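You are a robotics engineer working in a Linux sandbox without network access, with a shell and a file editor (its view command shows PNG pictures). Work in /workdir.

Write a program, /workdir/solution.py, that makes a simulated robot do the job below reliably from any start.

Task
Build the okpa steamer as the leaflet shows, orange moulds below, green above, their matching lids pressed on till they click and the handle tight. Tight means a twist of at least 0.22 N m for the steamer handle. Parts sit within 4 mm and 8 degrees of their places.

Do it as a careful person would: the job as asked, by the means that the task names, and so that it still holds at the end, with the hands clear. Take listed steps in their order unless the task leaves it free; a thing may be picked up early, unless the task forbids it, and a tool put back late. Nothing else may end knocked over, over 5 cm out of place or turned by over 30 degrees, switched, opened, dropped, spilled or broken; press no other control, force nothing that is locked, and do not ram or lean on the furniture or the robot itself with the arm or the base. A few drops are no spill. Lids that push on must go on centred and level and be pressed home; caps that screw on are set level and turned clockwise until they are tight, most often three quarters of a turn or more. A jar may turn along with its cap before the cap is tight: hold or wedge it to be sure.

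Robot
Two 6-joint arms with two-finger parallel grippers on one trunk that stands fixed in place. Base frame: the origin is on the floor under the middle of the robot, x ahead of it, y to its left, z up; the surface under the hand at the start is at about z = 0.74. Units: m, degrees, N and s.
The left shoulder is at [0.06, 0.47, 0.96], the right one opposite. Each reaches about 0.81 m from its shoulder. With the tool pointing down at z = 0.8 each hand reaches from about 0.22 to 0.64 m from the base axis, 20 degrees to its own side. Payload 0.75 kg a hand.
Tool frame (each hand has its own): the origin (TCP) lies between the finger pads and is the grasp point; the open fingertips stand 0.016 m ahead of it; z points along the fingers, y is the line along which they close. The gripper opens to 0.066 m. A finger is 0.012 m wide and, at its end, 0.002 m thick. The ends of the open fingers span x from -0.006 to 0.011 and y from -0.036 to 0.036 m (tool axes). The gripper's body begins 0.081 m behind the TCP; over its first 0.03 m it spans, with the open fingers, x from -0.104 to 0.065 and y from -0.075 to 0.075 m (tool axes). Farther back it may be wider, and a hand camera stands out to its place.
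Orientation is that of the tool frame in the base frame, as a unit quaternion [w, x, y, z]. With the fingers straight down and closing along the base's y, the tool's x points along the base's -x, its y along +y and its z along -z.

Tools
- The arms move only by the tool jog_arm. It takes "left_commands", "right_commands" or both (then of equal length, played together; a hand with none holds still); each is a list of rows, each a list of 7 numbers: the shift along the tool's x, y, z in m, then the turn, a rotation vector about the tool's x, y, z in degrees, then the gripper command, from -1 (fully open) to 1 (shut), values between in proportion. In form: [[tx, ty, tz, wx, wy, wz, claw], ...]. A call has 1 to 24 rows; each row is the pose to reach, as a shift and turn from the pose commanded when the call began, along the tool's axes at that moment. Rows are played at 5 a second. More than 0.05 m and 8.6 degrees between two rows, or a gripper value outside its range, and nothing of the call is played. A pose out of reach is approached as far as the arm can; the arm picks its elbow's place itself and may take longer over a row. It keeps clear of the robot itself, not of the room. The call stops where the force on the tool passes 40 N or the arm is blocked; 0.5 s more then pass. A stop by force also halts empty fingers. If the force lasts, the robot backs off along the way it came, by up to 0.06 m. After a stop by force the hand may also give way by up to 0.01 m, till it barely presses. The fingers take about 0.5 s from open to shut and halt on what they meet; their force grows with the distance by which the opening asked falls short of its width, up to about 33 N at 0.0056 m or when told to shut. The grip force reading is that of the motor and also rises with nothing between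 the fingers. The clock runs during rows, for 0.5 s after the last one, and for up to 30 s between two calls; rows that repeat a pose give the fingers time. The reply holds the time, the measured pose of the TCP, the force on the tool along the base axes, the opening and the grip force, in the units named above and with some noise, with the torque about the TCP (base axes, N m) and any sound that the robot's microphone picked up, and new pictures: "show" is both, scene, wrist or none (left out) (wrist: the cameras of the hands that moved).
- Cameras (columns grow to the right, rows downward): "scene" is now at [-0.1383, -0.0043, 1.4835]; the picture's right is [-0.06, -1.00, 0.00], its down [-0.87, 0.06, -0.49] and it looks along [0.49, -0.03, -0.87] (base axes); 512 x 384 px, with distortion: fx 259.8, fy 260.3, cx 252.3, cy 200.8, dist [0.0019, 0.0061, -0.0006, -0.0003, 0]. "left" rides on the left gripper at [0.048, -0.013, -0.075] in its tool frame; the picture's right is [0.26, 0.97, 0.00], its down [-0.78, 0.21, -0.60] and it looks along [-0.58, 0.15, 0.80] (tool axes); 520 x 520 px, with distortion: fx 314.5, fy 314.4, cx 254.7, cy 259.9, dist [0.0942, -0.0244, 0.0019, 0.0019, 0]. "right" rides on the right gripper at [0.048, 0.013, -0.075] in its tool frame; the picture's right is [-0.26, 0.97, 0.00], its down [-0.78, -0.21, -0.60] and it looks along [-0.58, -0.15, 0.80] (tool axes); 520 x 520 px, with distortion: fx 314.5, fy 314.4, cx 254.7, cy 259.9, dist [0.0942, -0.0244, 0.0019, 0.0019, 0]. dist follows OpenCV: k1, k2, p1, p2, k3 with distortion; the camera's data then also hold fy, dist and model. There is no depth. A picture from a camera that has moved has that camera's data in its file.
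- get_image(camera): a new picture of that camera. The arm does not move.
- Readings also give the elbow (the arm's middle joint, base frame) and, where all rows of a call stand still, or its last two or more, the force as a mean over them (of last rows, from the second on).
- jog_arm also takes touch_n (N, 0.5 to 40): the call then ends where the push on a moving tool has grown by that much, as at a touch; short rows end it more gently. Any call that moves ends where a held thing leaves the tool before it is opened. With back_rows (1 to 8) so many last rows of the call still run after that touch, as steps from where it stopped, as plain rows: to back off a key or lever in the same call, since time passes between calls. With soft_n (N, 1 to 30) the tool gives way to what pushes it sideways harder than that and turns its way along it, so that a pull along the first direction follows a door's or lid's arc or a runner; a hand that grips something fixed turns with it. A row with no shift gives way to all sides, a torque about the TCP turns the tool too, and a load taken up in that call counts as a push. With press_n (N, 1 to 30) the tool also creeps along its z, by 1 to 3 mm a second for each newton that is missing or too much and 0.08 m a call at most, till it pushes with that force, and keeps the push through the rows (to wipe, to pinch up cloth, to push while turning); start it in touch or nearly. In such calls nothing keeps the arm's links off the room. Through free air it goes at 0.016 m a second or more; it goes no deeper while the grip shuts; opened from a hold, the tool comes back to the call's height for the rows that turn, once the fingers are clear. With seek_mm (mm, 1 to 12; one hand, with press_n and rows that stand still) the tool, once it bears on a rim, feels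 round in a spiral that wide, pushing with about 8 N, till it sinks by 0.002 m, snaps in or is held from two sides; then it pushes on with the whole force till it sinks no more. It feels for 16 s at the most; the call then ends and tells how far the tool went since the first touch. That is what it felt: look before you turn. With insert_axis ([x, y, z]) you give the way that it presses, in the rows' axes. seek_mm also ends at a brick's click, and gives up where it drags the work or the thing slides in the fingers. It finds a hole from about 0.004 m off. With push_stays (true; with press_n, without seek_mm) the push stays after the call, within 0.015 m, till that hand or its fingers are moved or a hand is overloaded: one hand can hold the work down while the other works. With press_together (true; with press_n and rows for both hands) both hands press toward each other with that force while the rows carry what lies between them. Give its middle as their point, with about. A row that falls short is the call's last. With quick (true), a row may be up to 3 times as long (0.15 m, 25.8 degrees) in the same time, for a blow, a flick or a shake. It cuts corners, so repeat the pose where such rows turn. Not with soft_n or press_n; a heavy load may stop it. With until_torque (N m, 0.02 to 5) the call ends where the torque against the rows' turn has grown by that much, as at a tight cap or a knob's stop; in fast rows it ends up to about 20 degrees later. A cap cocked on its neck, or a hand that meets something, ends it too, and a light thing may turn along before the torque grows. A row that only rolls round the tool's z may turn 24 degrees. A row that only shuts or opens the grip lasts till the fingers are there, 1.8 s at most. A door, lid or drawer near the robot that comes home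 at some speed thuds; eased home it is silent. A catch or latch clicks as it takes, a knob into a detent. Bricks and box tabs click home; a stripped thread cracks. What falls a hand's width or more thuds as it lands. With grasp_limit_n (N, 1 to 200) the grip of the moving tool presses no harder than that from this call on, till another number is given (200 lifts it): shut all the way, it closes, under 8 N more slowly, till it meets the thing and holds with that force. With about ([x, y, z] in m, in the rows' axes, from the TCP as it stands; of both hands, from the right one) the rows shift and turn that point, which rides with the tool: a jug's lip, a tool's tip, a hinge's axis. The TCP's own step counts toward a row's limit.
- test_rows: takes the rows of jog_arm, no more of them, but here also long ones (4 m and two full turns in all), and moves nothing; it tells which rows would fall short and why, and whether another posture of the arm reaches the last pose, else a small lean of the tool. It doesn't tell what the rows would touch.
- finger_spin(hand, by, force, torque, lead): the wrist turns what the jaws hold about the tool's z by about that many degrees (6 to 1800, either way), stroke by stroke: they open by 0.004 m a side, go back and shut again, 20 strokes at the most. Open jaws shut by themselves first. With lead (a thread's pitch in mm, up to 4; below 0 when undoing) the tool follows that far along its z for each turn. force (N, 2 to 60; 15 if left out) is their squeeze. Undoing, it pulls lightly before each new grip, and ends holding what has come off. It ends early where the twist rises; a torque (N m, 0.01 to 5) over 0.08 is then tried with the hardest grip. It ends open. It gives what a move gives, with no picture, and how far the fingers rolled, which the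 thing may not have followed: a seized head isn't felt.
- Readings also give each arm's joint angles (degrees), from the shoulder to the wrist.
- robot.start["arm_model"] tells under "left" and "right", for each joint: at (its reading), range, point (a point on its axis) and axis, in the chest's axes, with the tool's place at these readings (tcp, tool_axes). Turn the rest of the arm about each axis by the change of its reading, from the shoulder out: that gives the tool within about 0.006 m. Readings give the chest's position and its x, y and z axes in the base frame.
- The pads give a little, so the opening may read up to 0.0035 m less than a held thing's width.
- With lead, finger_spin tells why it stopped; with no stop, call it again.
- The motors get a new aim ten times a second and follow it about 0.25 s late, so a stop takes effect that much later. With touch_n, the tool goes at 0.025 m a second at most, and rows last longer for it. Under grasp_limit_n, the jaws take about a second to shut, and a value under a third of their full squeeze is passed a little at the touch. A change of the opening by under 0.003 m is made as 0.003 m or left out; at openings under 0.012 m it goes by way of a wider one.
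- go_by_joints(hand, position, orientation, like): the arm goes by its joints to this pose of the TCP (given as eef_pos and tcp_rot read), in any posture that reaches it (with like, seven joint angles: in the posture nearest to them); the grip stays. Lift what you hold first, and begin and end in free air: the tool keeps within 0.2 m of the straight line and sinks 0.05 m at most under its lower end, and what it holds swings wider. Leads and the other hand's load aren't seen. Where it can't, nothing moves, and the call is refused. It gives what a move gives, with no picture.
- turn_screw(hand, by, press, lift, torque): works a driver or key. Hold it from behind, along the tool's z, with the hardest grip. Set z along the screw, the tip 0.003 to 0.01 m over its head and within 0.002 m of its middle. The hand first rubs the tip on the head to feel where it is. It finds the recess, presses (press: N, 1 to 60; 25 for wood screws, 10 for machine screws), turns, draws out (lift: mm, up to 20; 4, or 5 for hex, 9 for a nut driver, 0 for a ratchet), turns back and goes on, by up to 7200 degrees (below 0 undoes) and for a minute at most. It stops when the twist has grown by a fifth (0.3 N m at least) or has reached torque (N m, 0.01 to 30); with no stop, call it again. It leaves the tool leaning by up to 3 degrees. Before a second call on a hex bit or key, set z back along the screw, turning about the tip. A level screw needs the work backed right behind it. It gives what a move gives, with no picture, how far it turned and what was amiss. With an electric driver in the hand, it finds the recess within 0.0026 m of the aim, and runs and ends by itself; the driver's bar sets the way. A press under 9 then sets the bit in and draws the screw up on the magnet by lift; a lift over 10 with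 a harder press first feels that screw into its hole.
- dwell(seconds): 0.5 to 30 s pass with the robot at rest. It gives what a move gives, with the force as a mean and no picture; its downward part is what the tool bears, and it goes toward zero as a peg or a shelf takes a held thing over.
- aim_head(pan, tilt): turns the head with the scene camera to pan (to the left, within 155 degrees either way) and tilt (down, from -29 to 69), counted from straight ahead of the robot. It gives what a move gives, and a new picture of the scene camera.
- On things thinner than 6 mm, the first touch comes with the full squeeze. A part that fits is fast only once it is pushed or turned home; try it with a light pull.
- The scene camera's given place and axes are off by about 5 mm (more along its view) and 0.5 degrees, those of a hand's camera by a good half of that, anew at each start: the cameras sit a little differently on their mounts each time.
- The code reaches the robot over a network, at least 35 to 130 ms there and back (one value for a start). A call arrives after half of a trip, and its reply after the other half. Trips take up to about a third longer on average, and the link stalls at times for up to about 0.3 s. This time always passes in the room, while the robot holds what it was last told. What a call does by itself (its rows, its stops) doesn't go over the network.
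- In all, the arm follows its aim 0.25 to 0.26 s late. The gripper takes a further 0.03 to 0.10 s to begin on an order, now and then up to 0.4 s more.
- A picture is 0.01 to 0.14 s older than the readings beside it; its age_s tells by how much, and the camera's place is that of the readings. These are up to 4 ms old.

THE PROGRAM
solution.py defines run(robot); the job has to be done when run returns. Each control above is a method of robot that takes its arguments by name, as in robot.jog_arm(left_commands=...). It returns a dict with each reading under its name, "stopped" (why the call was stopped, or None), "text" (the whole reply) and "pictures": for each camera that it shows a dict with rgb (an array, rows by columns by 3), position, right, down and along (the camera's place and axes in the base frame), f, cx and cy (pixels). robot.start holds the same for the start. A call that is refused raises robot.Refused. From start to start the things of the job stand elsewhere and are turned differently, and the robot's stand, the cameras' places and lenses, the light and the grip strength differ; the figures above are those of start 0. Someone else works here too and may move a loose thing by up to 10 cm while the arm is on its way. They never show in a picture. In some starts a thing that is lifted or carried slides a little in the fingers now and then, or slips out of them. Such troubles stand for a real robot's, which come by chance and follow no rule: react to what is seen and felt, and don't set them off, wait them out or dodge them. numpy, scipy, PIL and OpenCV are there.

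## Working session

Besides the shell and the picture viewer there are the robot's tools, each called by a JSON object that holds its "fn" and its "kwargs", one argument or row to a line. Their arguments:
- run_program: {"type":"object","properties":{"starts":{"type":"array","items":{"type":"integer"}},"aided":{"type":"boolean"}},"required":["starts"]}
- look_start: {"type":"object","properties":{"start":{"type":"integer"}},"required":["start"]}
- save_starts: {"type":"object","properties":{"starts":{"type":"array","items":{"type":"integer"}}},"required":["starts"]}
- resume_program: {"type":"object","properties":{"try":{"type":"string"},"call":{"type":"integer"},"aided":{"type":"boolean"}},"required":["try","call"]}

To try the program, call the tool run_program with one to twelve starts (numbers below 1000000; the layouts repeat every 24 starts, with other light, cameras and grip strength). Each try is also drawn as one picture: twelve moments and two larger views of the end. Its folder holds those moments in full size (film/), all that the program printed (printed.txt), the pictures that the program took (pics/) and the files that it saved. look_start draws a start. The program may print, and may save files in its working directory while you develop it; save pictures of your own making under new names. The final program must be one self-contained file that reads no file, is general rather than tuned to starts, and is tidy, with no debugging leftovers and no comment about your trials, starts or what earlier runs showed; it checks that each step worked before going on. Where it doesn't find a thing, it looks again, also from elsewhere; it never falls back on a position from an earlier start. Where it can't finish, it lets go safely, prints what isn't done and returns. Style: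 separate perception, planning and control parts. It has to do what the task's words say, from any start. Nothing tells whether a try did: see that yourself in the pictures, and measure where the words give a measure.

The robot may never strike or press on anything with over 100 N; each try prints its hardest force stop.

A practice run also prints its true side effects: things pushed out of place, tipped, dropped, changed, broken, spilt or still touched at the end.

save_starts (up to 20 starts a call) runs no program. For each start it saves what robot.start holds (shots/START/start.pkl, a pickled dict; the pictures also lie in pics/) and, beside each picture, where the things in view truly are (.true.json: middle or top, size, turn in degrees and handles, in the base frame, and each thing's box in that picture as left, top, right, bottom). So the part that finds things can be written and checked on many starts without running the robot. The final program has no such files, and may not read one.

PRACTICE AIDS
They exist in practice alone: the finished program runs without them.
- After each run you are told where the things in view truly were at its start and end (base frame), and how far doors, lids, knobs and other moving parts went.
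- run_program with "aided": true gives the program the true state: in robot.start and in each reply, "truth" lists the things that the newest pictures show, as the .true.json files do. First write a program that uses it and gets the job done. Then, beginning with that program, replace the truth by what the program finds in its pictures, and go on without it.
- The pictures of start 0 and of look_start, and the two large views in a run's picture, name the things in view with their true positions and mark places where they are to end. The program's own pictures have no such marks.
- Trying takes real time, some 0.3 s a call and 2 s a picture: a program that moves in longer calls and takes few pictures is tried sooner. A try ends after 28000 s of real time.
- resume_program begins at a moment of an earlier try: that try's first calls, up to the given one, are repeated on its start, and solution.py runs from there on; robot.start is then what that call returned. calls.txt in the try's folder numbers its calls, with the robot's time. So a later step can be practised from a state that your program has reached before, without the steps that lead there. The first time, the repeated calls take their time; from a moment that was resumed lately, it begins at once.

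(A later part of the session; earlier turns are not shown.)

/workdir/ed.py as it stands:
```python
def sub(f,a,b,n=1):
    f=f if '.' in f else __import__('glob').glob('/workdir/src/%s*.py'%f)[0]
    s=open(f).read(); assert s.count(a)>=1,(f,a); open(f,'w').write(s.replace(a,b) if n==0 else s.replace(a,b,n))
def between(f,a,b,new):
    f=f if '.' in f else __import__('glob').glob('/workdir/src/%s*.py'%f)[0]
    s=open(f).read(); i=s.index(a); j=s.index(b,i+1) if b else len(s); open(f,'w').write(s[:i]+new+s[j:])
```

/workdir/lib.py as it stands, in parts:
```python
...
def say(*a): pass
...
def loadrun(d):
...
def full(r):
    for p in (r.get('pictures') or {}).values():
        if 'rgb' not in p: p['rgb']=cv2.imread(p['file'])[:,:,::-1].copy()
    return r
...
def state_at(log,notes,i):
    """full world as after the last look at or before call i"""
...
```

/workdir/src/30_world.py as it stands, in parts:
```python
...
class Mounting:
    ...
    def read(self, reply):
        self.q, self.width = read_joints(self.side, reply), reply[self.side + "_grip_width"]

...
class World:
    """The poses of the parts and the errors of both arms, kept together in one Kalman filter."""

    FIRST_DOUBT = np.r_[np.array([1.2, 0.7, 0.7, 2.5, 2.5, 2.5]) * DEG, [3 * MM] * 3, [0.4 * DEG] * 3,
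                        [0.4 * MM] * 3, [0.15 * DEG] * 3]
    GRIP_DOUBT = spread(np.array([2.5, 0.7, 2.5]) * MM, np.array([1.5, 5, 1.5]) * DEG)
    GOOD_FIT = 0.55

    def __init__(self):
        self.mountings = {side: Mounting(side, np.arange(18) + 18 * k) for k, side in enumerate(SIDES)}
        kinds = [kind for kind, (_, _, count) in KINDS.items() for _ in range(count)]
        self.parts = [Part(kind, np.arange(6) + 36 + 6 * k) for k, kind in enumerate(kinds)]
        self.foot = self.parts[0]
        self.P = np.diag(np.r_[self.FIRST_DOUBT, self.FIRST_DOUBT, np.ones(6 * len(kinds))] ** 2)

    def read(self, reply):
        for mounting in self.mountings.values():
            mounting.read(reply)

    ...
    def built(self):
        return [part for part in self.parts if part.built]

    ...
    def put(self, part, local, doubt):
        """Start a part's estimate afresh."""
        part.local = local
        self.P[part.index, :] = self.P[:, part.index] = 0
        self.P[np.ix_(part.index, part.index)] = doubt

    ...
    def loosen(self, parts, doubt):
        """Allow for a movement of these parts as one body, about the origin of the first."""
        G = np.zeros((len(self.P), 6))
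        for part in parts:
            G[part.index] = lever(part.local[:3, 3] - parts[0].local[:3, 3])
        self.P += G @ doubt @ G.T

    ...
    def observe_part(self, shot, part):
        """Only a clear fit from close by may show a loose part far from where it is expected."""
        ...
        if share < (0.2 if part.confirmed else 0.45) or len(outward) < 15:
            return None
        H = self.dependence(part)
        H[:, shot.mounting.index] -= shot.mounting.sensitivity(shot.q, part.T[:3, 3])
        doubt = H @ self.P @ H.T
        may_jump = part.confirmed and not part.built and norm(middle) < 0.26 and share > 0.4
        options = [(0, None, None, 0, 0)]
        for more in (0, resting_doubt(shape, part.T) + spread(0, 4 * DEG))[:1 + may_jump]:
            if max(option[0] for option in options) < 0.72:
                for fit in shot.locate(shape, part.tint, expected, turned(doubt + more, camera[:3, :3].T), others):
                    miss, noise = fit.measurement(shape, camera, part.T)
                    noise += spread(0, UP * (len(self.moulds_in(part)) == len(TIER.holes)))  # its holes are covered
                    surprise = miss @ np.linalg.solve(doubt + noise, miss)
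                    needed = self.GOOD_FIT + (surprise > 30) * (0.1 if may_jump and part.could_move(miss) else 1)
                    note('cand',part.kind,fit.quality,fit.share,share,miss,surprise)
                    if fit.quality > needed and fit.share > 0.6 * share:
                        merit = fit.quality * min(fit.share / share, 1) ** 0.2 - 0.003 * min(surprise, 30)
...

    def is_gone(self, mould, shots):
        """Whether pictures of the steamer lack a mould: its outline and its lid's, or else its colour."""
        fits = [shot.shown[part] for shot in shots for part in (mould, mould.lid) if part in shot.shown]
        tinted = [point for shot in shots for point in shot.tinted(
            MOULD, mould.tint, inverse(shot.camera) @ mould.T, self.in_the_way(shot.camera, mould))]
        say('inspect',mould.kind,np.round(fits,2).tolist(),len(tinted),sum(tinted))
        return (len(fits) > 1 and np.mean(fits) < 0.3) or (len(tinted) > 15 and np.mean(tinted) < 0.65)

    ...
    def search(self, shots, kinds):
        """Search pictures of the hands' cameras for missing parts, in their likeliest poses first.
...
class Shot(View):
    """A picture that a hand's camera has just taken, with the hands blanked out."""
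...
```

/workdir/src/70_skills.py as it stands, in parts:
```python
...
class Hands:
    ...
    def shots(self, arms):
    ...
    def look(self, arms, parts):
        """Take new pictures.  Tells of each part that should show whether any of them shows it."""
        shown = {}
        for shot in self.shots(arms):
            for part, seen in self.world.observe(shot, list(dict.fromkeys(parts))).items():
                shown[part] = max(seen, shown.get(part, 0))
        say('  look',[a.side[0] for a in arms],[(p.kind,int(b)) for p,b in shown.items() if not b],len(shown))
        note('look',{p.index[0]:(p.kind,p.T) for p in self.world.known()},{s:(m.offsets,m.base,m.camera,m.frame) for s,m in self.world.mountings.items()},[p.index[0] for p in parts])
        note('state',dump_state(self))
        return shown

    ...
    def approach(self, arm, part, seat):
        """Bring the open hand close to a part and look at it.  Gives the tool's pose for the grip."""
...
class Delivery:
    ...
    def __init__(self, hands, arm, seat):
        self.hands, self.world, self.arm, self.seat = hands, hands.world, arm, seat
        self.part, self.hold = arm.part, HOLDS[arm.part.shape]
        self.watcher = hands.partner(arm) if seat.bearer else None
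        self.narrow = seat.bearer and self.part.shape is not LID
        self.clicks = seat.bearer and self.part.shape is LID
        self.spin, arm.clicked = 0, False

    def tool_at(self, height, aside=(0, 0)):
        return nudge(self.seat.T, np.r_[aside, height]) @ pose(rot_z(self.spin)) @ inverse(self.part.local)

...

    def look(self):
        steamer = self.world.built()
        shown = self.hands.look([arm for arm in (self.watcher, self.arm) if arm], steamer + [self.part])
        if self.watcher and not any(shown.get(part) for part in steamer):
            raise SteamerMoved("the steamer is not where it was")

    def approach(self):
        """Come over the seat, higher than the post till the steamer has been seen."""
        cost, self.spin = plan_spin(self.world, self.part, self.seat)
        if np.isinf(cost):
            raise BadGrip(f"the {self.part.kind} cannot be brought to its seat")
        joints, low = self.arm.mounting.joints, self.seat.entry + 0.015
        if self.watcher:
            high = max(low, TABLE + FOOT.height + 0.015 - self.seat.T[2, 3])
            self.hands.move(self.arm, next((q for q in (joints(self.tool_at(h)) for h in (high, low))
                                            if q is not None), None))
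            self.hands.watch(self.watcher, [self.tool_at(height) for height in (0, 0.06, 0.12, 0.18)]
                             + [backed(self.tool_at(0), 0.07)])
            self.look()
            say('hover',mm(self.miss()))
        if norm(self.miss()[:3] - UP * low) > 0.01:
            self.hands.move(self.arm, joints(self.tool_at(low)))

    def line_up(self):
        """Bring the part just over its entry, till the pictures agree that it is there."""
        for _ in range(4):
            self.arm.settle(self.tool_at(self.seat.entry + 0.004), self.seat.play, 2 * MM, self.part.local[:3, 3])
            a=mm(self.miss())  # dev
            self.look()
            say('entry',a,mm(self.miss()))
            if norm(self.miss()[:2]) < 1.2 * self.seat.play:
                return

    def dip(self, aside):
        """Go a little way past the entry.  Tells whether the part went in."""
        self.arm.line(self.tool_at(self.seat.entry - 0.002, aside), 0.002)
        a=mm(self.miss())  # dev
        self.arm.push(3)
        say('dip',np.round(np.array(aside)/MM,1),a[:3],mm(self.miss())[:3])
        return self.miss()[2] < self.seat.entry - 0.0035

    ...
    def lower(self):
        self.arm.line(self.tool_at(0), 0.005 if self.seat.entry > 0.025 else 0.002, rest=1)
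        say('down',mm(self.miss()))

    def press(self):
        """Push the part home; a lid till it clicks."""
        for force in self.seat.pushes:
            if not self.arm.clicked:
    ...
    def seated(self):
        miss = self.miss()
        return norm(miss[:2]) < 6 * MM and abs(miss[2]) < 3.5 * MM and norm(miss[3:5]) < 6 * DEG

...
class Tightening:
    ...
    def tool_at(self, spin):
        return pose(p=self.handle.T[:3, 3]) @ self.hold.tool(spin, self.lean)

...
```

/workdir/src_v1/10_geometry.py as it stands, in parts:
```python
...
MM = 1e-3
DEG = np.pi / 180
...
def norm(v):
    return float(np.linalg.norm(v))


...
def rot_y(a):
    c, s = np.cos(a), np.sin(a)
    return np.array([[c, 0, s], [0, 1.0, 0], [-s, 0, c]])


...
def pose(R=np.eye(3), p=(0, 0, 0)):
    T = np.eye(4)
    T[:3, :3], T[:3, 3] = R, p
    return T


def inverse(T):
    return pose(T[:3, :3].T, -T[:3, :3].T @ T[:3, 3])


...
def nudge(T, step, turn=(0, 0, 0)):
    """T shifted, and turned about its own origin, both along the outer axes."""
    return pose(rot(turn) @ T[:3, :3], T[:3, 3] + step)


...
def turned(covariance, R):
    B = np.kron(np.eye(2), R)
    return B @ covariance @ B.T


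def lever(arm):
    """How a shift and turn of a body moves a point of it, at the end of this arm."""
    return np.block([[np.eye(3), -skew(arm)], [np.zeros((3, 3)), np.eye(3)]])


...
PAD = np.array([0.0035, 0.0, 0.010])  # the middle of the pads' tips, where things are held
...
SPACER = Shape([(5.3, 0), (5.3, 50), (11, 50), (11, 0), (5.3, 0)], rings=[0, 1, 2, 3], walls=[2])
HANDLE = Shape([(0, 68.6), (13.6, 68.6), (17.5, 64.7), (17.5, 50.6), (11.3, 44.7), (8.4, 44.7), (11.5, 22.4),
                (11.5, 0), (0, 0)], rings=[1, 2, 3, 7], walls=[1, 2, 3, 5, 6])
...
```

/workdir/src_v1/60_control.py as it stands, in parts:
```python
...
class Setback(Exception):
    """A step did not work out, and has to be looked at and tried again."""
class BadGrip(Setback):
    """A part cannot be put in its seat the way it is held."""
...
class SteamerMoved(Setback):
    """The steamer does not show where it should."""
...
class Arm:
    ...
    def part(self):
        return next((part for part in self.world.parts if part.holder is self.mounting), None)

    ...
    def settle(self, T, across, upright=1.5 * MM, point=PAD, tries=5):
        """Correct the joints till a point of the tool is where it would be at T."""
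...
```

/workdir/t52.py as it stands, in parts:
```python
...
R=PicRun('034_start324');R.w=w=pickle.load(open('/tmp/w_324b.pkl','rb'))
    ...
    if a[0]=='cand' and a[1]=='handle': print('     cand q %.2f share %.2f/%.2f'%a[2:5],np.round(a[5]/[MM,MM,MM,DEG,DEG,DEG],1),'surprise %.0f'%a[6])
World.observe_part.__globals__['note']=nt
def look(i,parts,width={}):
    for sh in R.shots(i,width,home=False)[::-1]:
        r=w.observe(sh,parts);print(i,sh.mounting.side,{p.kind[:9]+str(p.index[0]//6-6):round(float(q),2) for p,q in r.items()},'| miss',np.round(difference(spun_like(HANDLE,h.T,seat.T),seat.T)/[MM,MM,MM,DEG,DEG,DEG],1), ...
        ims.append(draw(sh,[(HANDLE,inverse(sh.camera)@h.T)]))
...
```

```bash
cd /workdir; grep -n -A12 "===== handle" runs/031_start264/say.txt | cut -c1-170| head -24; python - <<'E'
import glob,re,collections
C=collections.Counter();ex=[]
for f in sorted(glob.glob('/workdir/runs/0[23]*/say.txt')):
    if f.split('/')[3]<'022': continue
    L=open(f).read().split('\n');kind=None;last=None
    for i,l in enumerate(L):
        m=re.search(r'===== (?:then )?(\w+(?: mould| lid)?) ',l)
        if m: kind=m.group(1)
        m=re.search(r'relay (\w+(?: mould| lid)?) ',l)
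        if m: kind=m.group(1)
        if '  look' in l: last=l
        for tag in('grip change','hover','entry','released'):
            if re.search(r'(^|\s)'+tag+' ',l) and last and kind:
                miss=f"('{kind}', 0)" in last
                C[kind.split()[-1],tag,miss]+=1
                if miss and kind in('handle','spacer','tier'): ex.append((f.split('/')[3],i,kind,tag,l[:110]))
for k in sorted({k[:2] for k in C}): print(k,C[k+(True,)],'/',C[k+(True,)]+C[k+(False,)])
for e in ex: print(e)
E
```

```text
270:#477 ===== handle right 1.2
271-#480   look ['r'] [] 1
272-#480 approach handle right lean 40 roll -0 moved [-0.9  0.6  0.3 -0.   0.1  0.3]
273-#483 pick err [-1.2 -0.2 -0.2 -0.1  0.2 -0.4]
274-#484 width 0.0343
275-#486   look ['r'] [] 1
276-#486 grip change [ 0.1  1.1  0.2 -1.   0.8  0.9]
277-#491   look ['l', 'r'] [('orange lid', 0)] 13
278-#491 hover [-0.4 -3.  22.9  0.1  0.2  0. ]
279-#497   look ['l', 'r'] [] 13
280-#497 entry [-0.5  0.5 14.2  0.1 -0.1  0. ] [-0.5  0.8 14.2  0.1 -0.1  0. ]
281-#503   look ['l', 'r'] [] 13
282-#503 entry [ 1.3 -1.1 12.9 -0.3 -0.1 -0. ] [ 1.3 -1.1 12.8 -0.3 -0.1 -0. ]
('handle', 'entry') 1 / 89
('handle', 'grip change') 0 / 58
('handle', 'hover') 1 / 46
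('handle', 'released') 2 / 58
('lid', 'entry') 3 / 302
('lid', 'grip change') 3 / 295
('lid', 'hover') 2 / 284
('lid', 'released') 5 / 295
('mould', 'entry') 0 / 293
('mould', 'grip change') 0 / 287
('mould', 'hover') 0 / 283
('mould', 'released') 0 / 287
('spacer', 'entry') 1 / 54
('spacer', 'grip change') 0 / 49
('spacer', 'hover') 0 / 47
('spacer', 'released') 0 / 49
('tier', 'entry') 0 / 114
('tier', 'grip change') 0 / 101
('tier', 'hover') 0 / 94
('tier', 'released') 0 / 98
('022_start196', 272, 'handle', 'hover', '#485 hover [-1.4  0.7 22.7  0.   0.4 -0. ]')
('022_start204', 16, 'handle', 'released', '#71 released [ 3.7 -1.2  5.   0.1 -0.  -0.1] 0')
('022_start212', 16, 'handle', 'released', '#77 released [ 1.7  1.8  2.2  0.2 -0.2  0.4] 0')
('022_start214', 134, 'spacer', 'entry', '#249 entry [-0.7 -0.  94.3 -0.1  0.2  0. ] [-0.7 -0.3 94.2 -0.2  0.1  0. ]')
('022_start215', 15, 'handle', 'entry', '#133 entry [-0.3  0.8 15.7 -0.2 -0.1 -0.3] [-0.2  0.9 15.4 -0.2 -0.1 -0.3]')
```

```bash
cd /workdir; export OMP_NUM_THREADS=1 OPENBLAS_NUM_THREADS=1; cat ed.py; cp -r src src_v2; python - <<'E'
from ed import *
sub('30','''    def is_gone(self, mould, shots):''','''    def follow_swing(self, shot, part):
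        """Search a hand's picture for the part that it holds, swung about the pads.  Tells whether it has."""
        to_camera, about = inverse(shot.mounting.camera), pose(p=PAD)

        def fit_at(angle):
            local = about @ pose(rot_y(angle)) @ inverse(about) @ part.local
            G = lever(local[:3, 3] - PAD)
            doubt = G @ self.GRIP_DOUBT @ G.T
            fit = shot.fit(part.shape, part.tint, to_camera @ local, turned(doubt, to_camera[:3, :3]), (14, 9, 5, 3, 2))
            return (fit.quality, shot.mounting.camera @ fit.T, doubt) if fit and fit.share > 0.4 else (0, local, doubt)

        quality, local, doubt = max(map(fit_at, np.arange(-48, 49, 6) * DEG), key=lambda option: option[0])
        swing = np.arccos(np.clip(local[:3, 2] @ part.local[:3, 2], -1, 1))
        say('swing',part.kind,'%.2f %.1f'%(quality,swing/DEG))
        self.last_swing=(quality,swing/DEG,fit_at(0)[0])  # dev
        if quality < self.FAIR_FIT or swing < 4 * DEG:
            return False
        self.put(part, local, doubt)
        return True

    def is_gone(self, mould, shots):''')
sub('30','''    GOOD_FIT = 0.55
''','''    GOOD_FIT, FAIR_FIT = 0.55, 0.48
''')
E
cat > t53.py <<'E'
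from lib import *
import collections,random
random.seed(int(sys.argv[1]))
runs=sorted(glob.glob('/workdir/runs/031*')+glob.glob('/workdir/runs/026*'))[int(sys.argv[1])::2][:7]
C=collections.defaultdict(list);t0=time.time()
for d in runs:
    log,notes=loadrun(d)
    idx=[int(l.split()[0][1:]) for l in open(d+'/say.txt') if ' hover ' in l]
    seen=set()
    for i in idx:
        w=state_at(log,notes,i);p=next((p for p in w.parts if p.holder),None)
        k=p.kind.split()[-1]
        if k in seen: continue
        seen.add(k)
        r=full(log[i][2]);sh=Shot(w,p.holder.side,r['pictures'][p.holder.side]);true=p.local;out=[]
        for a in (0,10,-17,30):
            about=pose(p=PAD);p.local=nudge(about@pose(rot_y(a*DEG))@inverse(about)@true,np.array([random.gauss(0,1.5),0,random.gauss(0,1.5)])*MM*(a!=0))
            t=time.time();ok=w.follow_swing(sh,p);t=time.time()-t
            err=np.arccos(np.clip(p.local[:3,2]@true[:3,2],-1,1))/DEG;e=norm(p.local[:3,3]-true[:3,3])/MM
            out.append('%d q%.2f q0 %.2f err %4.1f %4.1f'%(ok,w.last_swing[0],w.last_swing[2],err,e))
        print('%-7s'%k,os.path.basename(d),' | '.join(out),'%.2fs'%t,flush=True)
E
(python t53.py 0 > /tmp/a0.txt &  python t53.py 1 > /tmp/a1.txt; wait); sort /tmp/a0.txt /tmp/a1.txt
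```

```text
def sub(f,a,b,n=1):
    f=f if '.' in f else __import__('glob').glob('/workdir/src/%s*.py'%f)[0]
    s=open(f).read(); assert s.count(a)>=1,(f,a); open(f,'w').write(s.replace(a,b) if n==0 else s.replace(a,b,n))
def between(f,a,b,new):
    f=f if '.' in f else __import__('glob').glob('/workdir/src/%s*.py'%f)[0]
    s=open(f).read(); i=s.index(a); j=s.index(b,i+1) if b else len(s); open(f,'w').write(s[:i]+new+s[j:])
handle  026_start242 0 q0.75 q0 0.75 err  0.0  0.0 | 1 q0.75 q0 0.40 err  0.2  1.0 | 1 q0.75 q0 0.74 err  0.2  1.0 | 1 q0.76 q0 0.28 err  0.2  1.1 0.34s
handle  026_start244 0 q0.70 q0 0.69 err  0.0  0.0 | 1 q0.70 q0 0.43 err  0.1  0.6 | 1 q0.70 q0 0.42 err  0.1  0.5 | 1 q0.70 q0 0.35 err  0.1  0.5 0.21s
handle  026_start247 0 q0.66 q0 0.66 err  0.0  0.0 | 1 q0.67 q0 0.53 err  2.0  3.9 | 1 q0.67 q0 0.32 err  1.9  3.8 | 1 q0.68 q0 0.48 err  2.0  4.0 0.20s
handle  026_start249 0 q0.82 q0 0.82 err  0.0  0.0 | 1 q0.83 q0 0.83 err  0.2  0.2 | 1 q0.82 q0 0.81 err  0.2  0.2 | 1 q0.59 q0 0.34 err  1.3  1.2 0.29s
handle  026_start252 0 q0.71 q0 0.70 err  0.0  0.0 | 1 q0.71 q0 0.70 err  0.4  0.5 | 1 q0.70 q0 0.44 err  0.4  0.6 | 1 q0.57 q0 0.57 err  8.0  9.7 0.19s
handle  026_start256 0 q0.81 q0 0.81 err  0.0  0.0 | 1 q0.80 q0 0.80 err  0.1  0.4 | 1 q0.81 q0 0.51 err  0.1  0.4 | 1 q0.81 q0 0.41 err  0.1  0.4 0.46s
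handle  026_start259 0 q0.76 q0 0.76 err  0.0  0.0 | 1 q0.76 q0 0.57 err  1.3  3.3 | 1 q0.76 q0 0.76 err  1.2  3.2 | 1 q0.76 q0 0.53 err  1.2  3.3 0.53s
handle  026_start260 0 q0.77 q0 0.76 err  0.0  0.0 | 1 q0.77 q0 0.38 err  0.2  0.4 | 1 q0.77 q0 0.54 err  0.2  0.4 | 1 q0.77 q0 0.35 err  0.2  0.4 0.37s
handle  026_start261 0 q0.81 q0 0.81 err  0.0  0.0 | 1 q0.82 q0 0.35 err  0.2  0.3 | 1 q0.81 q0 0.33 err  0.2  0.3 | 1 q0.81 q0 0.36 err  0.2  0.3 0.21s
handle  026_start263 0 q0.76 q0 0.76 err  0.0  0.0 | 1 q0.76 q0 0.76 err  0.2  0.3 | 1 q0.76 q0 0.58 err  0.2  0.3 | 1 q0.76 q0 0.34 err  0.2  0.3 0.24s
handle  031_start264 0 q0.79 q0 0.79 err  0.0  0.0 | 1 q0.79 q0 0.32 err  0.1  0.1 | 1 q0.80 q0 0.61 err  0.1  0.1 | 1 q0.79 q0 0.34 err  0.1  0.1 0.53s
handle  031_start265 0 q0.70 q0 0.69 err  0.0  0.0 | 1 q0.70 q0 0.47 err  1.3  2.7 | 1 q0.70 q0 0.38 err  1.3  2.8 | 1 q0.70 q0 0.44 err  1.3  2.7 0.33s
lid     026_start242 0 q0.78 q0 0.78 err  0.0  0.0 | 1 q0.78 q0 0.78 err  0.1  0.1 | 1 q0.78 q0 0.50 err  0.0  0.1 | 1 q0.79 q0 0.73 err  0.1  0.1 0.31s
lid     026_start244 0 q0.56 q0 0.56 err  0.0  0.0 | 1 q0.56 q0 0.56 err  0.2  0.2 | 1 q0.54 q0 0.30 err  0.2  0.1 | 1 q0.56 q0 0.22 err  0.4  0.2 0.21s
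lid     026_start247 0 q0.80 q0 0.79 err  0.0  0.0 | 1 q0.80 q0 0.79 err  0.2  0.1 | 1 q0.80 q0 0.46 err  0.2  0.0 | 1 q0.79 q0 0.55 err  0.2  0.1 0.19s
lid     026_start249 0 q0.85 q0 0.85 err  0.0  0.0 | 1 q0.85 q0 0.85 err  0.1  0.1 | 1 q0.85 q0 0.84 err  0.1  0.1 | 1 q0.85 q0 0.58 err  0.1  0.1 0.20s
lid     026_start250 0 q0.69 q0 0.68 err  0.0  0.0 | 1 q0.69 q0 0.69 err  0.1  0.1 | 1 q0.68 q0 0.68 err  0.1  0.1 | 1 q0.69 q0 0.38 err  0.1  0.1 0.31s
lid     026_start251 0 q0.89 q0 0.89 err  0.0  0.0 | 1 q0.89 q0 0.54 err  0.1  0.1 | 1 q0.89 q0 0.42 err  0.2  0.1 | 1 q0.89 q0 0.14 err  0.1  0.1 0.20s
lid     026_start252 0 q0.63 q0 0.63 err  0.0  0.0 | 1 q0.63 q0 0.52 err  0.2  0.4 | 1 q0.63 q0 0.63 err  0.2  0.4 | 1 q0.63 q0 0.34 err  0.2  0.3 0.57s
lid     026_start256 0 q0.77 q0 0.77 err  0.0  0.0 | 1 q0.77 q0 0.77 err  0.1  0.1 | 1 q0.77 q0 0.52 err  0.1  0.1 | 1 q0.77 q0 0.45 err  0.2  0.1 0.66s
lid     026_start259 0 q0.80 q0 0.80 err  0.0  0.0 | 1 q0.81 q0 0.80 err  0.1  0.0 | 1 q0.80 q0 0.80 err  0.2  0.0 | 1 q0.80 q0 0.50 err  0.1  0.0 0.58s
lid     026_start260 0 q0.69 q0 0.69 err  0.0  0.0 | 1 q0.69 q0 0.69 err  0.3  0.2 | 1 q0.69 q0 0.47 err  0.3  0.1 | 1 q0.70 q0 0.37 err  0.2  0.1 0.40s
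lid     026_start261 0 q0.88 q0 0.88 err  0.0  0.0 | 1 q0.88 q0 0.88 err  0.3  0.1 | 1 q0.89 q0 0.88 err  0.1  0.0 | 1 q0.89 q0 0.41 err  0.2  0.0 0.44s
lid     026_start263 0 q0.61 q0 0.61 err  0.0  0.0 | 1 q0.61 q0 0.35 err  0.2  0.2 | 1 q0.60 q0 0.32 err  0.2  0.2 | 1 q0.60 q0 0.35 err  0.1  0.2 0.53s
lid     031_start264 0 q0.80 q0 0.80 err  0.0  0.0 | 1 q0.80 q0 0.80 err  0.3  0.2 | 1 q0.80 q0 0.79 err  0.3  0.2 | 1 q0.80 q0 0.54 err  0.3  0.2 0.26s
lid     031_start265 0 q0.90 q0 0.90 err  0.0  0.0 | 1 q0.90 q0 0.90 err  0.1  0.0 | 1 q0.90 q0 0.50 err  0.1  0.0 | 1 q0.90 q0 0.55 err  0.0  0.1 0.19s
mould   026_start242 0 q0.76 q0 0.76 err  0.0  0.0 | 1 q0.78 q0 0.54 err  0.4  0.3 | 1 q0.78 q0 0.28 err  0.4  0.3 | 1 q0.73 q0 0.34 err  0.1  0.4 0.64s
mould   026_start244 0 q0.80 q0 0.80 err  0.0  0.0 | 1 q0.82 q0 0.57 err  0.2  0.2 | 1 q0.80 q0 0.38 err  0.2  0.2 | 1 q0.59 q0 0.22 err  3.3  0.8 0.60s
mould   026_start247 0 q0.73 q0 0.73 err  0.0  0.0 | 1 q0.75 q0 0.63 err  0.3  0.5 | 1 q0.79 q0 0.34 err  0.2  0.2 | 1 q0.53 q0 0.20 err  1.9  2.4 0.46s
mould   026_start249 0 q0.81 q0 0.81 err  0.0  0.0 | 1 q0.80 q0 0.60 err  0.2  0.2 | 1 q0.81 q0 0.37 err  0.1  0.0 | 1 q0.79 q0 0.30 err  0.3  0.4 0.26s
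mould   026_start250 0 q0.89 q0 0.88 err  0.0  0.0 | 1 q0.89 q0 0.89 err  0.1  0.1 | 1 q0.89 q0 0.34 err  0.1  0.2 | 1 q0.90 q0 0.12 err  0.1  0.1 0.29s
mould   026_start251 0 q0.81 q0 0.81 err  0.0  0.0 | 1 q0.81 q0 0.63 err  0.1  0.1 | 1 q0.81 q0 0.24 err  0.1  0.1 | 1 q0.80 q0 0.21 err  0.1  0.1 0.78s
mould   026_start252 0 q0.89 q0 0.89 err  0.0  0.0 | 1 q0.90 q0 0.90 err  0.1  0.2 | 1 q0.89 q0 0.69 err  0.1  0.2 | 1 q0.89 q0 0.38 err  0.1  0.2 0.41s
mould   026_start256 0 q0.79 q0 0.79 err  0.0  0.0 | 1 q0.80 q0 0.57 err  0.1  0.1 | 1 q0.80 q0 0.42 err  0.0  0.1 | 1 q0.80 q0 0.18 err  0.1  0.1 0.25s
mould   026_start259 0 q0.85 q0 0.85 err  0.0  0.0 | 1 q0.85 q0 0.54 err  0.1  0.1 | 1 q0.85 q0 0.56 err  0.1  0.1 | 1 q0.81 q0 0.23 err  0.1  0.1 0.74s
mould   026_start260 0 q0.80 q0 0.79 err  0.0  0.0 | 1 q0.80 q0 0.79 err  0.8  0.7 | 1 q0.79 q0 0.55 err  0.8  0.6 | 1 q0.79 q0 0.30 err  0.8  0.6 0.66s
mould   026_start261 0 q0.75 q0 0.75 err  0.0  0.0 | 1 q0.75 q0 0.60 err  0.1  0.1 | 1 q0.75 q0 0.21 err  0.1  0.1 | 1 q0.75 q0 0.13 err  0.1  0.1 0.27s
mould   026_start263 0 q0.79 q0 0.79 err  0.0  0.0 | 1 q0.77 q0 0.61 err  0.2  0.3 | 1 q0.78 q0 0.40 err  0.2  0.2 | 1 q0.79 q0 0.26 err  0.2  0.1 0.37s
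mould   031_start264 0 q0.76 q0 0.76 err  0.0  0.0 | 1 q0.77 q0 0.77 err  0.3  0.2 | 1 q0.76 q0 0.54 err  0.2  0.3 | 1 q0.76 q0 0.30 err  0.2  0.5 0.57s
mould   031_start265 0 q0.90 q0 0.90 err  0.0  0.0 | 1 q0.90 q0 0.90 err  0.2  0.1 | 1 q0.90 q0 0.61 err  0.2  0.1 | 1 q0.90 q0 0.07 err  0.2  0.1 0.44s
spacer  026_start242 0 q0.91 q0 0.91 err  0.0  0.0 | 1 q0.91 q0 0.91 err  0.2  0.1 | 1 q0.91 q0 0.79 err  0.3  0.1 | 1 q0.91 q0 0.28 err  0.3  0.1 0.31s
spacer  026_start244 0 q0.87 q0 0.85 err  0.0  0.0 | 1 q0.87 q0 0.67 err  1.5  1.1 | 1 q0.86 q0 0.41 err  1.6  1.2 | 1 q0.87 q0 0.29 err  1.4  1.1 0.14s
spacer  026_start247 0 q0.96 q0 0.96 err  0.0  0.0 | 1 q0.96 q0 0.50 err  0.0  0.1 | 1 q0.96 q0 0.96 err  0.1  0.1 | 1 q0.96 q0 0.35 err  0.1  0.1 0.13s
spacer  026_start249 0 q0.95 q0 0.94 err  0.0  0.0 | 0 q0.71 q0 0.62 err 10.0  5.4 | 1 q0.94 q0 0.88 err  0.0  0.1 | 1 q0.95 q0 0.50 err  0.0  0.1 0.14s
spacer  026_start252 0 q0.92 q0 0.92 err  0.0  0.0 | 1 q0.93 q0 0.45 err  0.1  0.2 | 1 q0.93 q0 0.74 err  0.1  0.2 | 1 q0.92 q0 0.31 err  0.1  0.2 0.17s
spacer  026_start256 0 q0.96 q0 0.96 err  0.0  0.0 | 1 q0.96 q0 0.76 err  0.0  0.1 | 1 q0.96 q0 0.69 err  0.0  0.1 | 1 q0.96 q0 0.49 err  0.0  0.1 0.37s
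spacer  026_start259 0 q0.89 q0 0.89 err  0.0  0.0 | 1 q0.89 q0 0.89 err  0.0  0.2 | 1 q0.89 q0 0.36 err  0.0  0.2 | 1 q0.88 q0 0.27 err  0.1  0.3 0.13s
spacer  026_start260 0 q0.97 q0 0.96 err  0.0  0.0 | 1 q0.96 q0 0.47 err  0.1  0.1 | 1 q0.96 q0 0.71 err  0.0  0.1 | 1 q0.96 q0 0.40 err  0.0  0.1 0.31s
spacer  026_start261 0 q0.85 q0 0.85 err  0.0  0.0 | 1 q0.85 q0 0.43 err  0.1  0.1 | 1 q0.85 q0 0.39 err  0.0  0.1 | 1 q0.85 q0 0.63 err  0.1  0.2 0.31s
spacer  026_start263 0 q0.95 q0 0.95 err  0.0  0.0 | 1 q0.95 q0 0.52 err  0.1  0.1 | 1 q0.95 q0 0.95 err  0.1  0.1 | 1 q0.95 q0 0.39 err  0.1  0.1 0.37s
spacer  031_start264 0 q0.96 q0 0.96 err  0.0  0.0 | 1 q0.96 q0 0.55 err  0.0  0.0 | 1 q0.96 q0 0.52 err  0.0  0.0 | 1 q0.96 q0 0.41 err  0.1  0.0 0.17s
spacer  031_start265 0 q0.99 q0 0.99 err  0.0  0.0 | 1 q0.99 q0 0.99 err  0.0  0.1 | 1 q0.99 q0 0.72 err  0.0  0.1 | 1 q0.99 q0 0.37 err  0.1  0.1 0.17s
tier    026_start242 0 q0.70 q0 0.70 err  0.0  0.0 | 1 q0.71 q0 0.66 err  0.2  0.4 | 1 q0.71 q0 0.43 err  0.4  0.6 | 1 q0.71 q0 0.32 err  0.2  0.1 0.24s
tier    026_start244 0 q0.72 q0 0.72 err  0.0  0.0 | 1 q0.72 q0 0.46 err  0.6  1.0 | 1 q0.73 q0 0.00 err  0.9  3.0 | 1 q0.74 q0 0.33 err  0.7  0.6 0.26s
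tier    026_start247 0 q0.75 q0 0.75 err  0.0  0.0 | 1 q0.78 q0 0.68 err  1.0  0.3 | 1 q0.68 q0 0.44 err  2.8  1.2 | 1 q0.68 q0 0.35 err  2.8  1.2 0.25s
tier    026_start249 0 q0.79 q0 0.79 err  0.0  0.0 | 1 q0.83 q0 0.71 err  0.3  1.9 | 1 q0.75 q0 0.47 err  0.4  0.9 | 1 q0.73 q0 0.32 err  2.9  0.8 0.25s
tier    026_start250 0 q0.72 q0 0.70 err  0.0  0.0 | 1 q0.73 q0 0.44 err  2.4  2.8 | 1 q0.75 q0 0.00 err  0.6  0.6 | 1 q0.73 q0 0.30 err  2.6  0.5 0.26s
tier    026_start251 0 q0.77 q0 0.77 err  0.0  0.0 | 1 q0.77 q0 0.55 err  0.1  0.2 | 1 q0.68 q0 0.41 err  0.8  0.5 | 1 q0.75 q0 0.36 err  0.3  0.2 0.36s
tier    026_start252 0 q0.38 q0 0.00 err  0.0  0.0 | 0 q0.38 q0 0.00 err 10.0  4.0 | 0 q0.34 q0 0.00 err 17.0  4.5 | 0 q0.36 q0 0.26 err 30.0  8.7 0.43s
tier    026_start256 0 q0.84 q0 0.84 err  0.0  0.0 | 1 q0.83 q0 0.57 err  0.1  0.3 | 1 q0.81 q0 0.45 err  0.2  0.3 | 1 q0.81 q0 0.34 err  0.1  0.3 0.68s
tier    026_start259 0 q0.69 q0 0.64 err  0.0  0.0 | 1 q0.70 q0 0.50 err  0.2  0.4 | 1 q0.69 q0 0.42 err  2.5  1.2 | 1 q0.62 q0 0.34 err  1.6  0.8 0.25s
tier    026_start260 0 q0.72 q0 0.72 err  0.0  0.0 | 1 q0.73 q0 0.46 err  1.3  2.4 | 1 q0.71 q0 0.00 err  0.4  0.4 | 1 q0.73 q0 0.29 err  1.4  2.4 0.69s
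tier    026_start261 0 q0.70 q0 0.70 err  0.0  0.0 | 1 q0.68 q0 0.68 err  3.0  1.6 | 1 q0.70 q0 0.45 err  0.3  1.1 | 1 q0.71 q0 0.33 err  0.2  0.7 0.42s
tier    026_start263 0 q0.75 q0 0.75 err  0.0  0.0 | 1 q0.71 q0 0.46 err  2.6  0.9 | 1 q0.75 q0 0.00 err  0.5  0.5 | 1 q0.75 q0 0.29 err  0.5  0.5 0.56s
tier    031_start264 0 q0.77 q0 0.77 err  0.0  0.0 | 1 q0.78 q0 0.55 err  0.8  1.2 | 1 q0.74 q0 0.48 err  1.3  1.2 | 1 q0.68 q0 0.43 err  1.7  0.7 0.24s
tier    031_start265 0 q0.80 q0 0.80 err  0.0  0.0 | 1 q0.82 q0 0.49 err  0.1  0.2 | 1 q0.77 q0 0.45 err  1.5  0.6 | 1 q0.82 q0 0.34 err  2.0  0.3 0.27s
/workdir/src/20_vision.py:89: RuntimeWarning: Mean of empty slice.
  return X[keep], u[keep], (along[:, ::-1] * [-1, 1])[keep], outward[keep], keep.mean()
numpy/_core/_methods.py:144: RuntimeWarning: invalid value encountered in scalar divide
  ret = ret.dtype.type(ret / rcount)
/workdir/src/20_vision.py:89: RuntimeWarning: Mean of empty slice.
  return X[keep], u[keep], (along[:, ::-1] * [-1, 1])[keep], outward[keep], keep.mean()
numpy/_core/_methods.py:144: RuntimeWarning: invalid value encountered in scalar divide
  ret = ret.dtype.type(ret / rcount)
```

```bash
cd /workdir; export OMP_NUM_THREADS=1 OPENBLAS_NUM_THREADS=1; python - <<'E'
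from ed import *
between('30','    def follow_swing(self, shot, part):','    def is_gone(','''    def follow_swing(self, shot, part):
        """A held part may swing about the pads.  Take over a swing that fits its hand's picture clearly better."""
        to_camera, about = inverse(shot.mounting.camera), pose(p=PAD)

        def fit_at(angle, reaches=(14, 9, 5, 3, 2)):
            local = about @ pose(rot_y(angle)) @ inverse(about) @ part.local
            G = lever(local[:3, 3] - PAD)
            doubt = G @ self.GRIP_DOUBT @ G.T
            fit = shot.fit(part.shape, part.tint, to_camera @ local, turned(doubt, to_camera[:3, :3]), reaches)
            return (fit.quality, shot.mounting.camera @ fit.T, doubt) if fit and fit.share > 0.4 else (0, local, doubt)

        unswung = fit_at(0, (3, 2.5, 2))[0]
        if unswung < self.CLEAR_FIT:
            quality, local, doubt = max(map(fit_at, np.arange(-48, 49, 6) * DEG), key=lambda option: option[0])
            if quality > max(unswung, 0.4) + 0.08 and local[:3, 2] @ part.local[:3, 2] < np.cos(4 * DEG):
                say('swing',part.kind,'%.2f was %.2f by %.1f'%(quality,unswung,np.arccos(local[:3,2]@part.local[:3,2])/DEG))
                part.local = local
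                self.loosen([part], doubt)

''')
sub('30','GOOD_FIT, FAIR_FIT = 0.55, 0.48','GOOD_FIT, CLEAR_FIT = 0.55, 0.72')
sub('30','for option in options) < 0.72:','for option in options) < self.CLEAR_FIT:')
sub('20','outward[keep], keep.mean()','outward[keep], keep.sum() / max(len(X), 1)')
sub('70','''        shown = {}
        for shot in self.shots(arms):
            for part, seen''','''        shots, shown = self.shots(arms), {}
        for arm, shot in zip(arms, shots):
            if arm.part:
                self.world.follow_swing(shot, arm.part)
        for shot in shots:
            for part, seen''')
sub('70','''        self.spin, arm.clicked = 0, False
''','''        self.slender = seat.bearer and self.part.shape in (SPACER, HANDLE)
        self.axis, self.spin, arm.clicked = self.part.local[:3, 2].copy(), 0, False
''')
between('70','''    def look(self):
        steamer''','    def approach(self):\n        """Come over','''    def look(self):
        """Tells whether the pictures bear out where the part is thought to be."""
        steamer = self.world.built()
        shown = self.hands.look([arm for arm in (self.watcher, self.arm) if arm], steamer + [self.part])
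        if self.watcher and not any(shown.get(part) for part in steamer):
            raise SteamerMoved("the steamer is not where it was")
        return shown.get(self.part) != 0

    def look_ahead(self):
        """Look at the part on its way.  A grip that has changed much calls for a new plan."""
        shows = self.look()
        if self.part.local[:3, 2] @ self.axis < np.cos(8 * DEG):
            raise Setback(f"the {self.part.kind} has swung in the grip")
        return shows

''')
sub('70','''            self.look()
            say('hover\'''','''            self.look_ahead()
            say('hover\'''')
between('70','    def line_up(self):','    def dip(','''    def line_up(self):
        """Bring the part just over its entry, till the pictures agree that it is there."""
        for _ in range(4):
            self.arm.settle(self.tool_at(self.seat.entry + 0.004), self.seat.play, 2 * MM, self.part.local[:3, 3])
            a=mm(self.miss())  # dev
            sure = self.look_ahead() or not self.narrow
            say('entry',a,mm(self.miss()))
            if sure and norm(self.miss()[:2]) < 1.2 * self.seat.play:
                return
        if not sure:
            raise BadGrip(f"the {self.part.kind} cannot be made out in the grip")

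''')
sub('70','''        say('down',mm(self.miss()))
''','''        say('down',mm(self.miss()))
        if self.slender and self.look() and norm(self.miss()[:2]) > 7 * MM:
            raise Setback(f"the {self.part.kind} has gone down beside the post")
        say('down seen',mm(self.miss()))
''')
sub('70','''        self.look()
        say('released',mm(self.miss()))
        if self.seat.bearer and not self.part.built:
            if not self.seated():''','''        shows = self.look()
        say('released',mm(self.miss()))
        if self.seat.bearer and not self.part.built:
            if not (shows and self.seated()):''')
s=open('t52.py').read()
s=s.replace("    for sh in R.shots(i,width,home=False)[::-1]:\n","    shs=R.shots(i,width,home=False)[::-1]\n    if h.holder: w.follow_swing(shs[-1],h)\n    for sh in shs:\n").replace("World.observe_part.__globals__['note']=nt","World.observe_part.__globals__['say']=print")
open('t54.py','w').write(s)
E
python t54.py | cut -c1-400; diff -r src_v2 src; grep -n "def way_up" -A10 src/*.py
```

```text
found 0.7238631130500793 [0.454 0.156 0.752] 82.15461274506995
592 left {'handle16': 0.73} | miss [  -2.1   96.5 -130.1  -49.9   65.2   -0. ] tilt 82.1
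pad off [-3.392  2.066  0.   ] lean 27.85747093156856 axis in tool [-0.811 -0.002 -0.585]
swing handle 0.62 was 0.29 by 12.9
599 left {'handle16': 0.64} | miss [  -2.6  101.1 -112.4  -41.9   55.3    0. ] tilt 69.4
swing handle 0.67 was 0.21 by 16.0
603 right {'foot0': 0.86, 'tier1': 0.93, 'tier2': 0.87, 'orange mo4': 0.71, 'orange mo5': 0.63, 'orange li7': 0.56, 'orange li8': 0.65, 'green mou11': 0.62, 'green mou12': 0.55, 'green lid13': 0.64, 'green lid14': 0.78, 'green lid15': 0.79, 'handle16': 0.85} | miss [ 10.8  -7.6  25.9 -10.6 -12.5  -0. ] tilt 16.5
603 left {'green mou10': 0.6, 'green lid13': 0.75, 'green lid15': 0.86, 'handle16': 0.67} | miss [  9.9  -7.8  25.7 -11.3 -11.9  -0. ] tilt 16.4
606 right {'foot0': 0.87, 'tier1': 0.92, 'tier2': 0.84, 'orange mo4': 0.76, 'orange mo5': 0.61, 'orange li7': 0.63, 'orange li8': 0.65, 'green mou11': 0.64, 'green mou12': 0.56, 'green lid13': 0.62, 'green lid14': 0.81, 'green lid15': 0.78, 'handle16': 0.83} | miss [ 11.5 -10.2  17.9 -11.4 -12.1  -0. ] tilt 16.6
606 left {'green lid13': 0.75, 'green lid15': 0.87, 'handle16': 0.66} | miss [ 11.5 -10.2  18.  -11.5 -12.   -0. ] tilt 16.6
diff -r src_v2/20_vision.py src/20_vision.py
89c89
<         return X[keep], u[keep], (along[:, ::-1] * [-1, 1])[keep], outward[keep], keep.mean()
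---
>         return X[keep], u[keep], (along[:, ::-1] * [-1, 1])[keep], outward[keep], keep.sum() / max(len(X), 1)
diff -r src_v2/30_world.py src/30_world.py
162c162
<     GOOD_FIT = 0.55
---
>     GOOD_FIT, CLEAR_FIT = 0.55, 0.72
329c329
<             if max(option[0] for option in options) < 0.72:
---
>             if max(option[0] for option in options) < self.CLEAR_FIT:
346a347,365
> 
>     def follow_swing(self, shot, part):
>         """A held part may swing about the pads.  Take over a swing that fits its hand's picture clearly better."""
>         to_camera, about = inverse(shot.mounting.camera), pose(p=PAD)
> 
>         def fit_at(angle, reaches=(14, 9, 5, 3, 2)):
>             local = about @ pose(rot_y(angle)) @ inverse(about) @ part.local
>             G = lever(local[:3, 3] - PAD)
>             doubt = G @ self.GRIP_DOUBT @ G.T
>             fit = shot.fit(part.shape, part.tint, to_camera @ local, turned(doubt, to_camera[:3, :3]), reaches)
>             return (fit.quality, shot.mounting.camera @ fit.T, doubt) if fit and fit.share > 0.4 else (0, local, doubt)
> 
>         unswung = fit_at(0, (3, 2.5, 2))[0]
>         if unswung < self.CLEAR_FIT:
>             quality, local, doubt = max(map(fit_at, np.arange(-48, 49, 6) * DEG), key=lambda option: option[0])
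>             if quality > max(unswung, 0.4) + 0.08 and local[:3, 2] @ part.local[:3, 2] < np.cos(4 * DEG):
>                 say('swing',part.kind,'%.2f was %.2f by %.1f'%(quality,unswung,np.arccos(local[:3,2]@part.local[:3,2])/DEG))
>                 part.local = local
>                 self.loosen([part], doubt)
diff -r src_v2/70_skills.py src/70_skills.py
62,63c62,66
<         shown = {}
<         for shot in self.shots(arms):
---
>         shots, shown = self.shots(arms), {}
>         for arm, shot in zip(arms, shots):
>             if arm.part:
>                 self.world.follow_swing(shot, arm.part)
>         for shot in shots:
240c243,244
<         self.spin, arm.clicked = 0, False
---
>         self.slender = seat.bearer and self.part.shape in (SPACER, HANDLE)
>         self.axis, self.spin, arm.clicked = self.part.local[:3, 2].copy(), 0, False
248a253
>         """Tells whether the pictures bear out where the part is thought to be."""
252a258,265
>         return shown.get(self.part) != 0
> 
>     def look_ahead(self):
>         """Look at the part on its way.  A grip that has changed much calls for a new plan."""
>         shows = self.look()
>         if self.part.local[:3, 2] @ self.axis < np.cos(8 * DEG):
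>             raise Setback(f"the {self.part.kind} has swung in the grip")
>         return shows
266c279
<             self.look()
---
>             self.look_ahead()
276c289
<             self.look()
---
>             sure = self.look_ahead() or not self.narrow
278c291
<             if norm(self.miss()[:2]) < 1.2 * self.seat.play:
---
>             if sure and norm(self.miss()[:2]) < 1.2 * self.seat.play:
279a293,294
>         if not sure:
>             raise BadGrip(f"the {self.part.kind} cannot be made out in the grip")
317a333,335
>         if self.slender and self.look() and norm(self.miss()[:2]) > 7 * MM:
>             raise Setback(f"the {self.part.kind} has gone down beside the post")
>         say('down seen',mm(self.miss()))
370c388
<         self.look()
---
>         shows = self.look()
373c391
<             if not self.seated():
---
>             if not (shows and self.seated()):
src/50_transfer.py:225:def way_up(world, part):
src/50_transfer.py-226-    """How far a part has to go straight up to be free; from the post, that is over its tip."""
src/50_transfer.py-227-    threaded = part.shape is not FOOT and gap(part.shape, part.T, FOOT, world.foot.T) < 0.008
src/50_transfer.py-228-    return max(0.035, (TABLE + FOOT.height + 0.01 - part.T[2, 3]) * threaded)
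src/50_transfer.py-229-
src/50_transfer.py-230-
src/50_transfer.py-231-def plan_tier_yaw(world, mould):
src/50_transfer.py-232-    """The yaw of the tiers at which the arms, and above all the one near this mould, get at the holes best."""
src/50_transfer.py-233-    near = min(SIDES, key=lambda side: norm(mould.middle - SHOULDER[side]))
src/50_transfer.py-234-
src/50_transfer.py-235-    def cost(angle):
```

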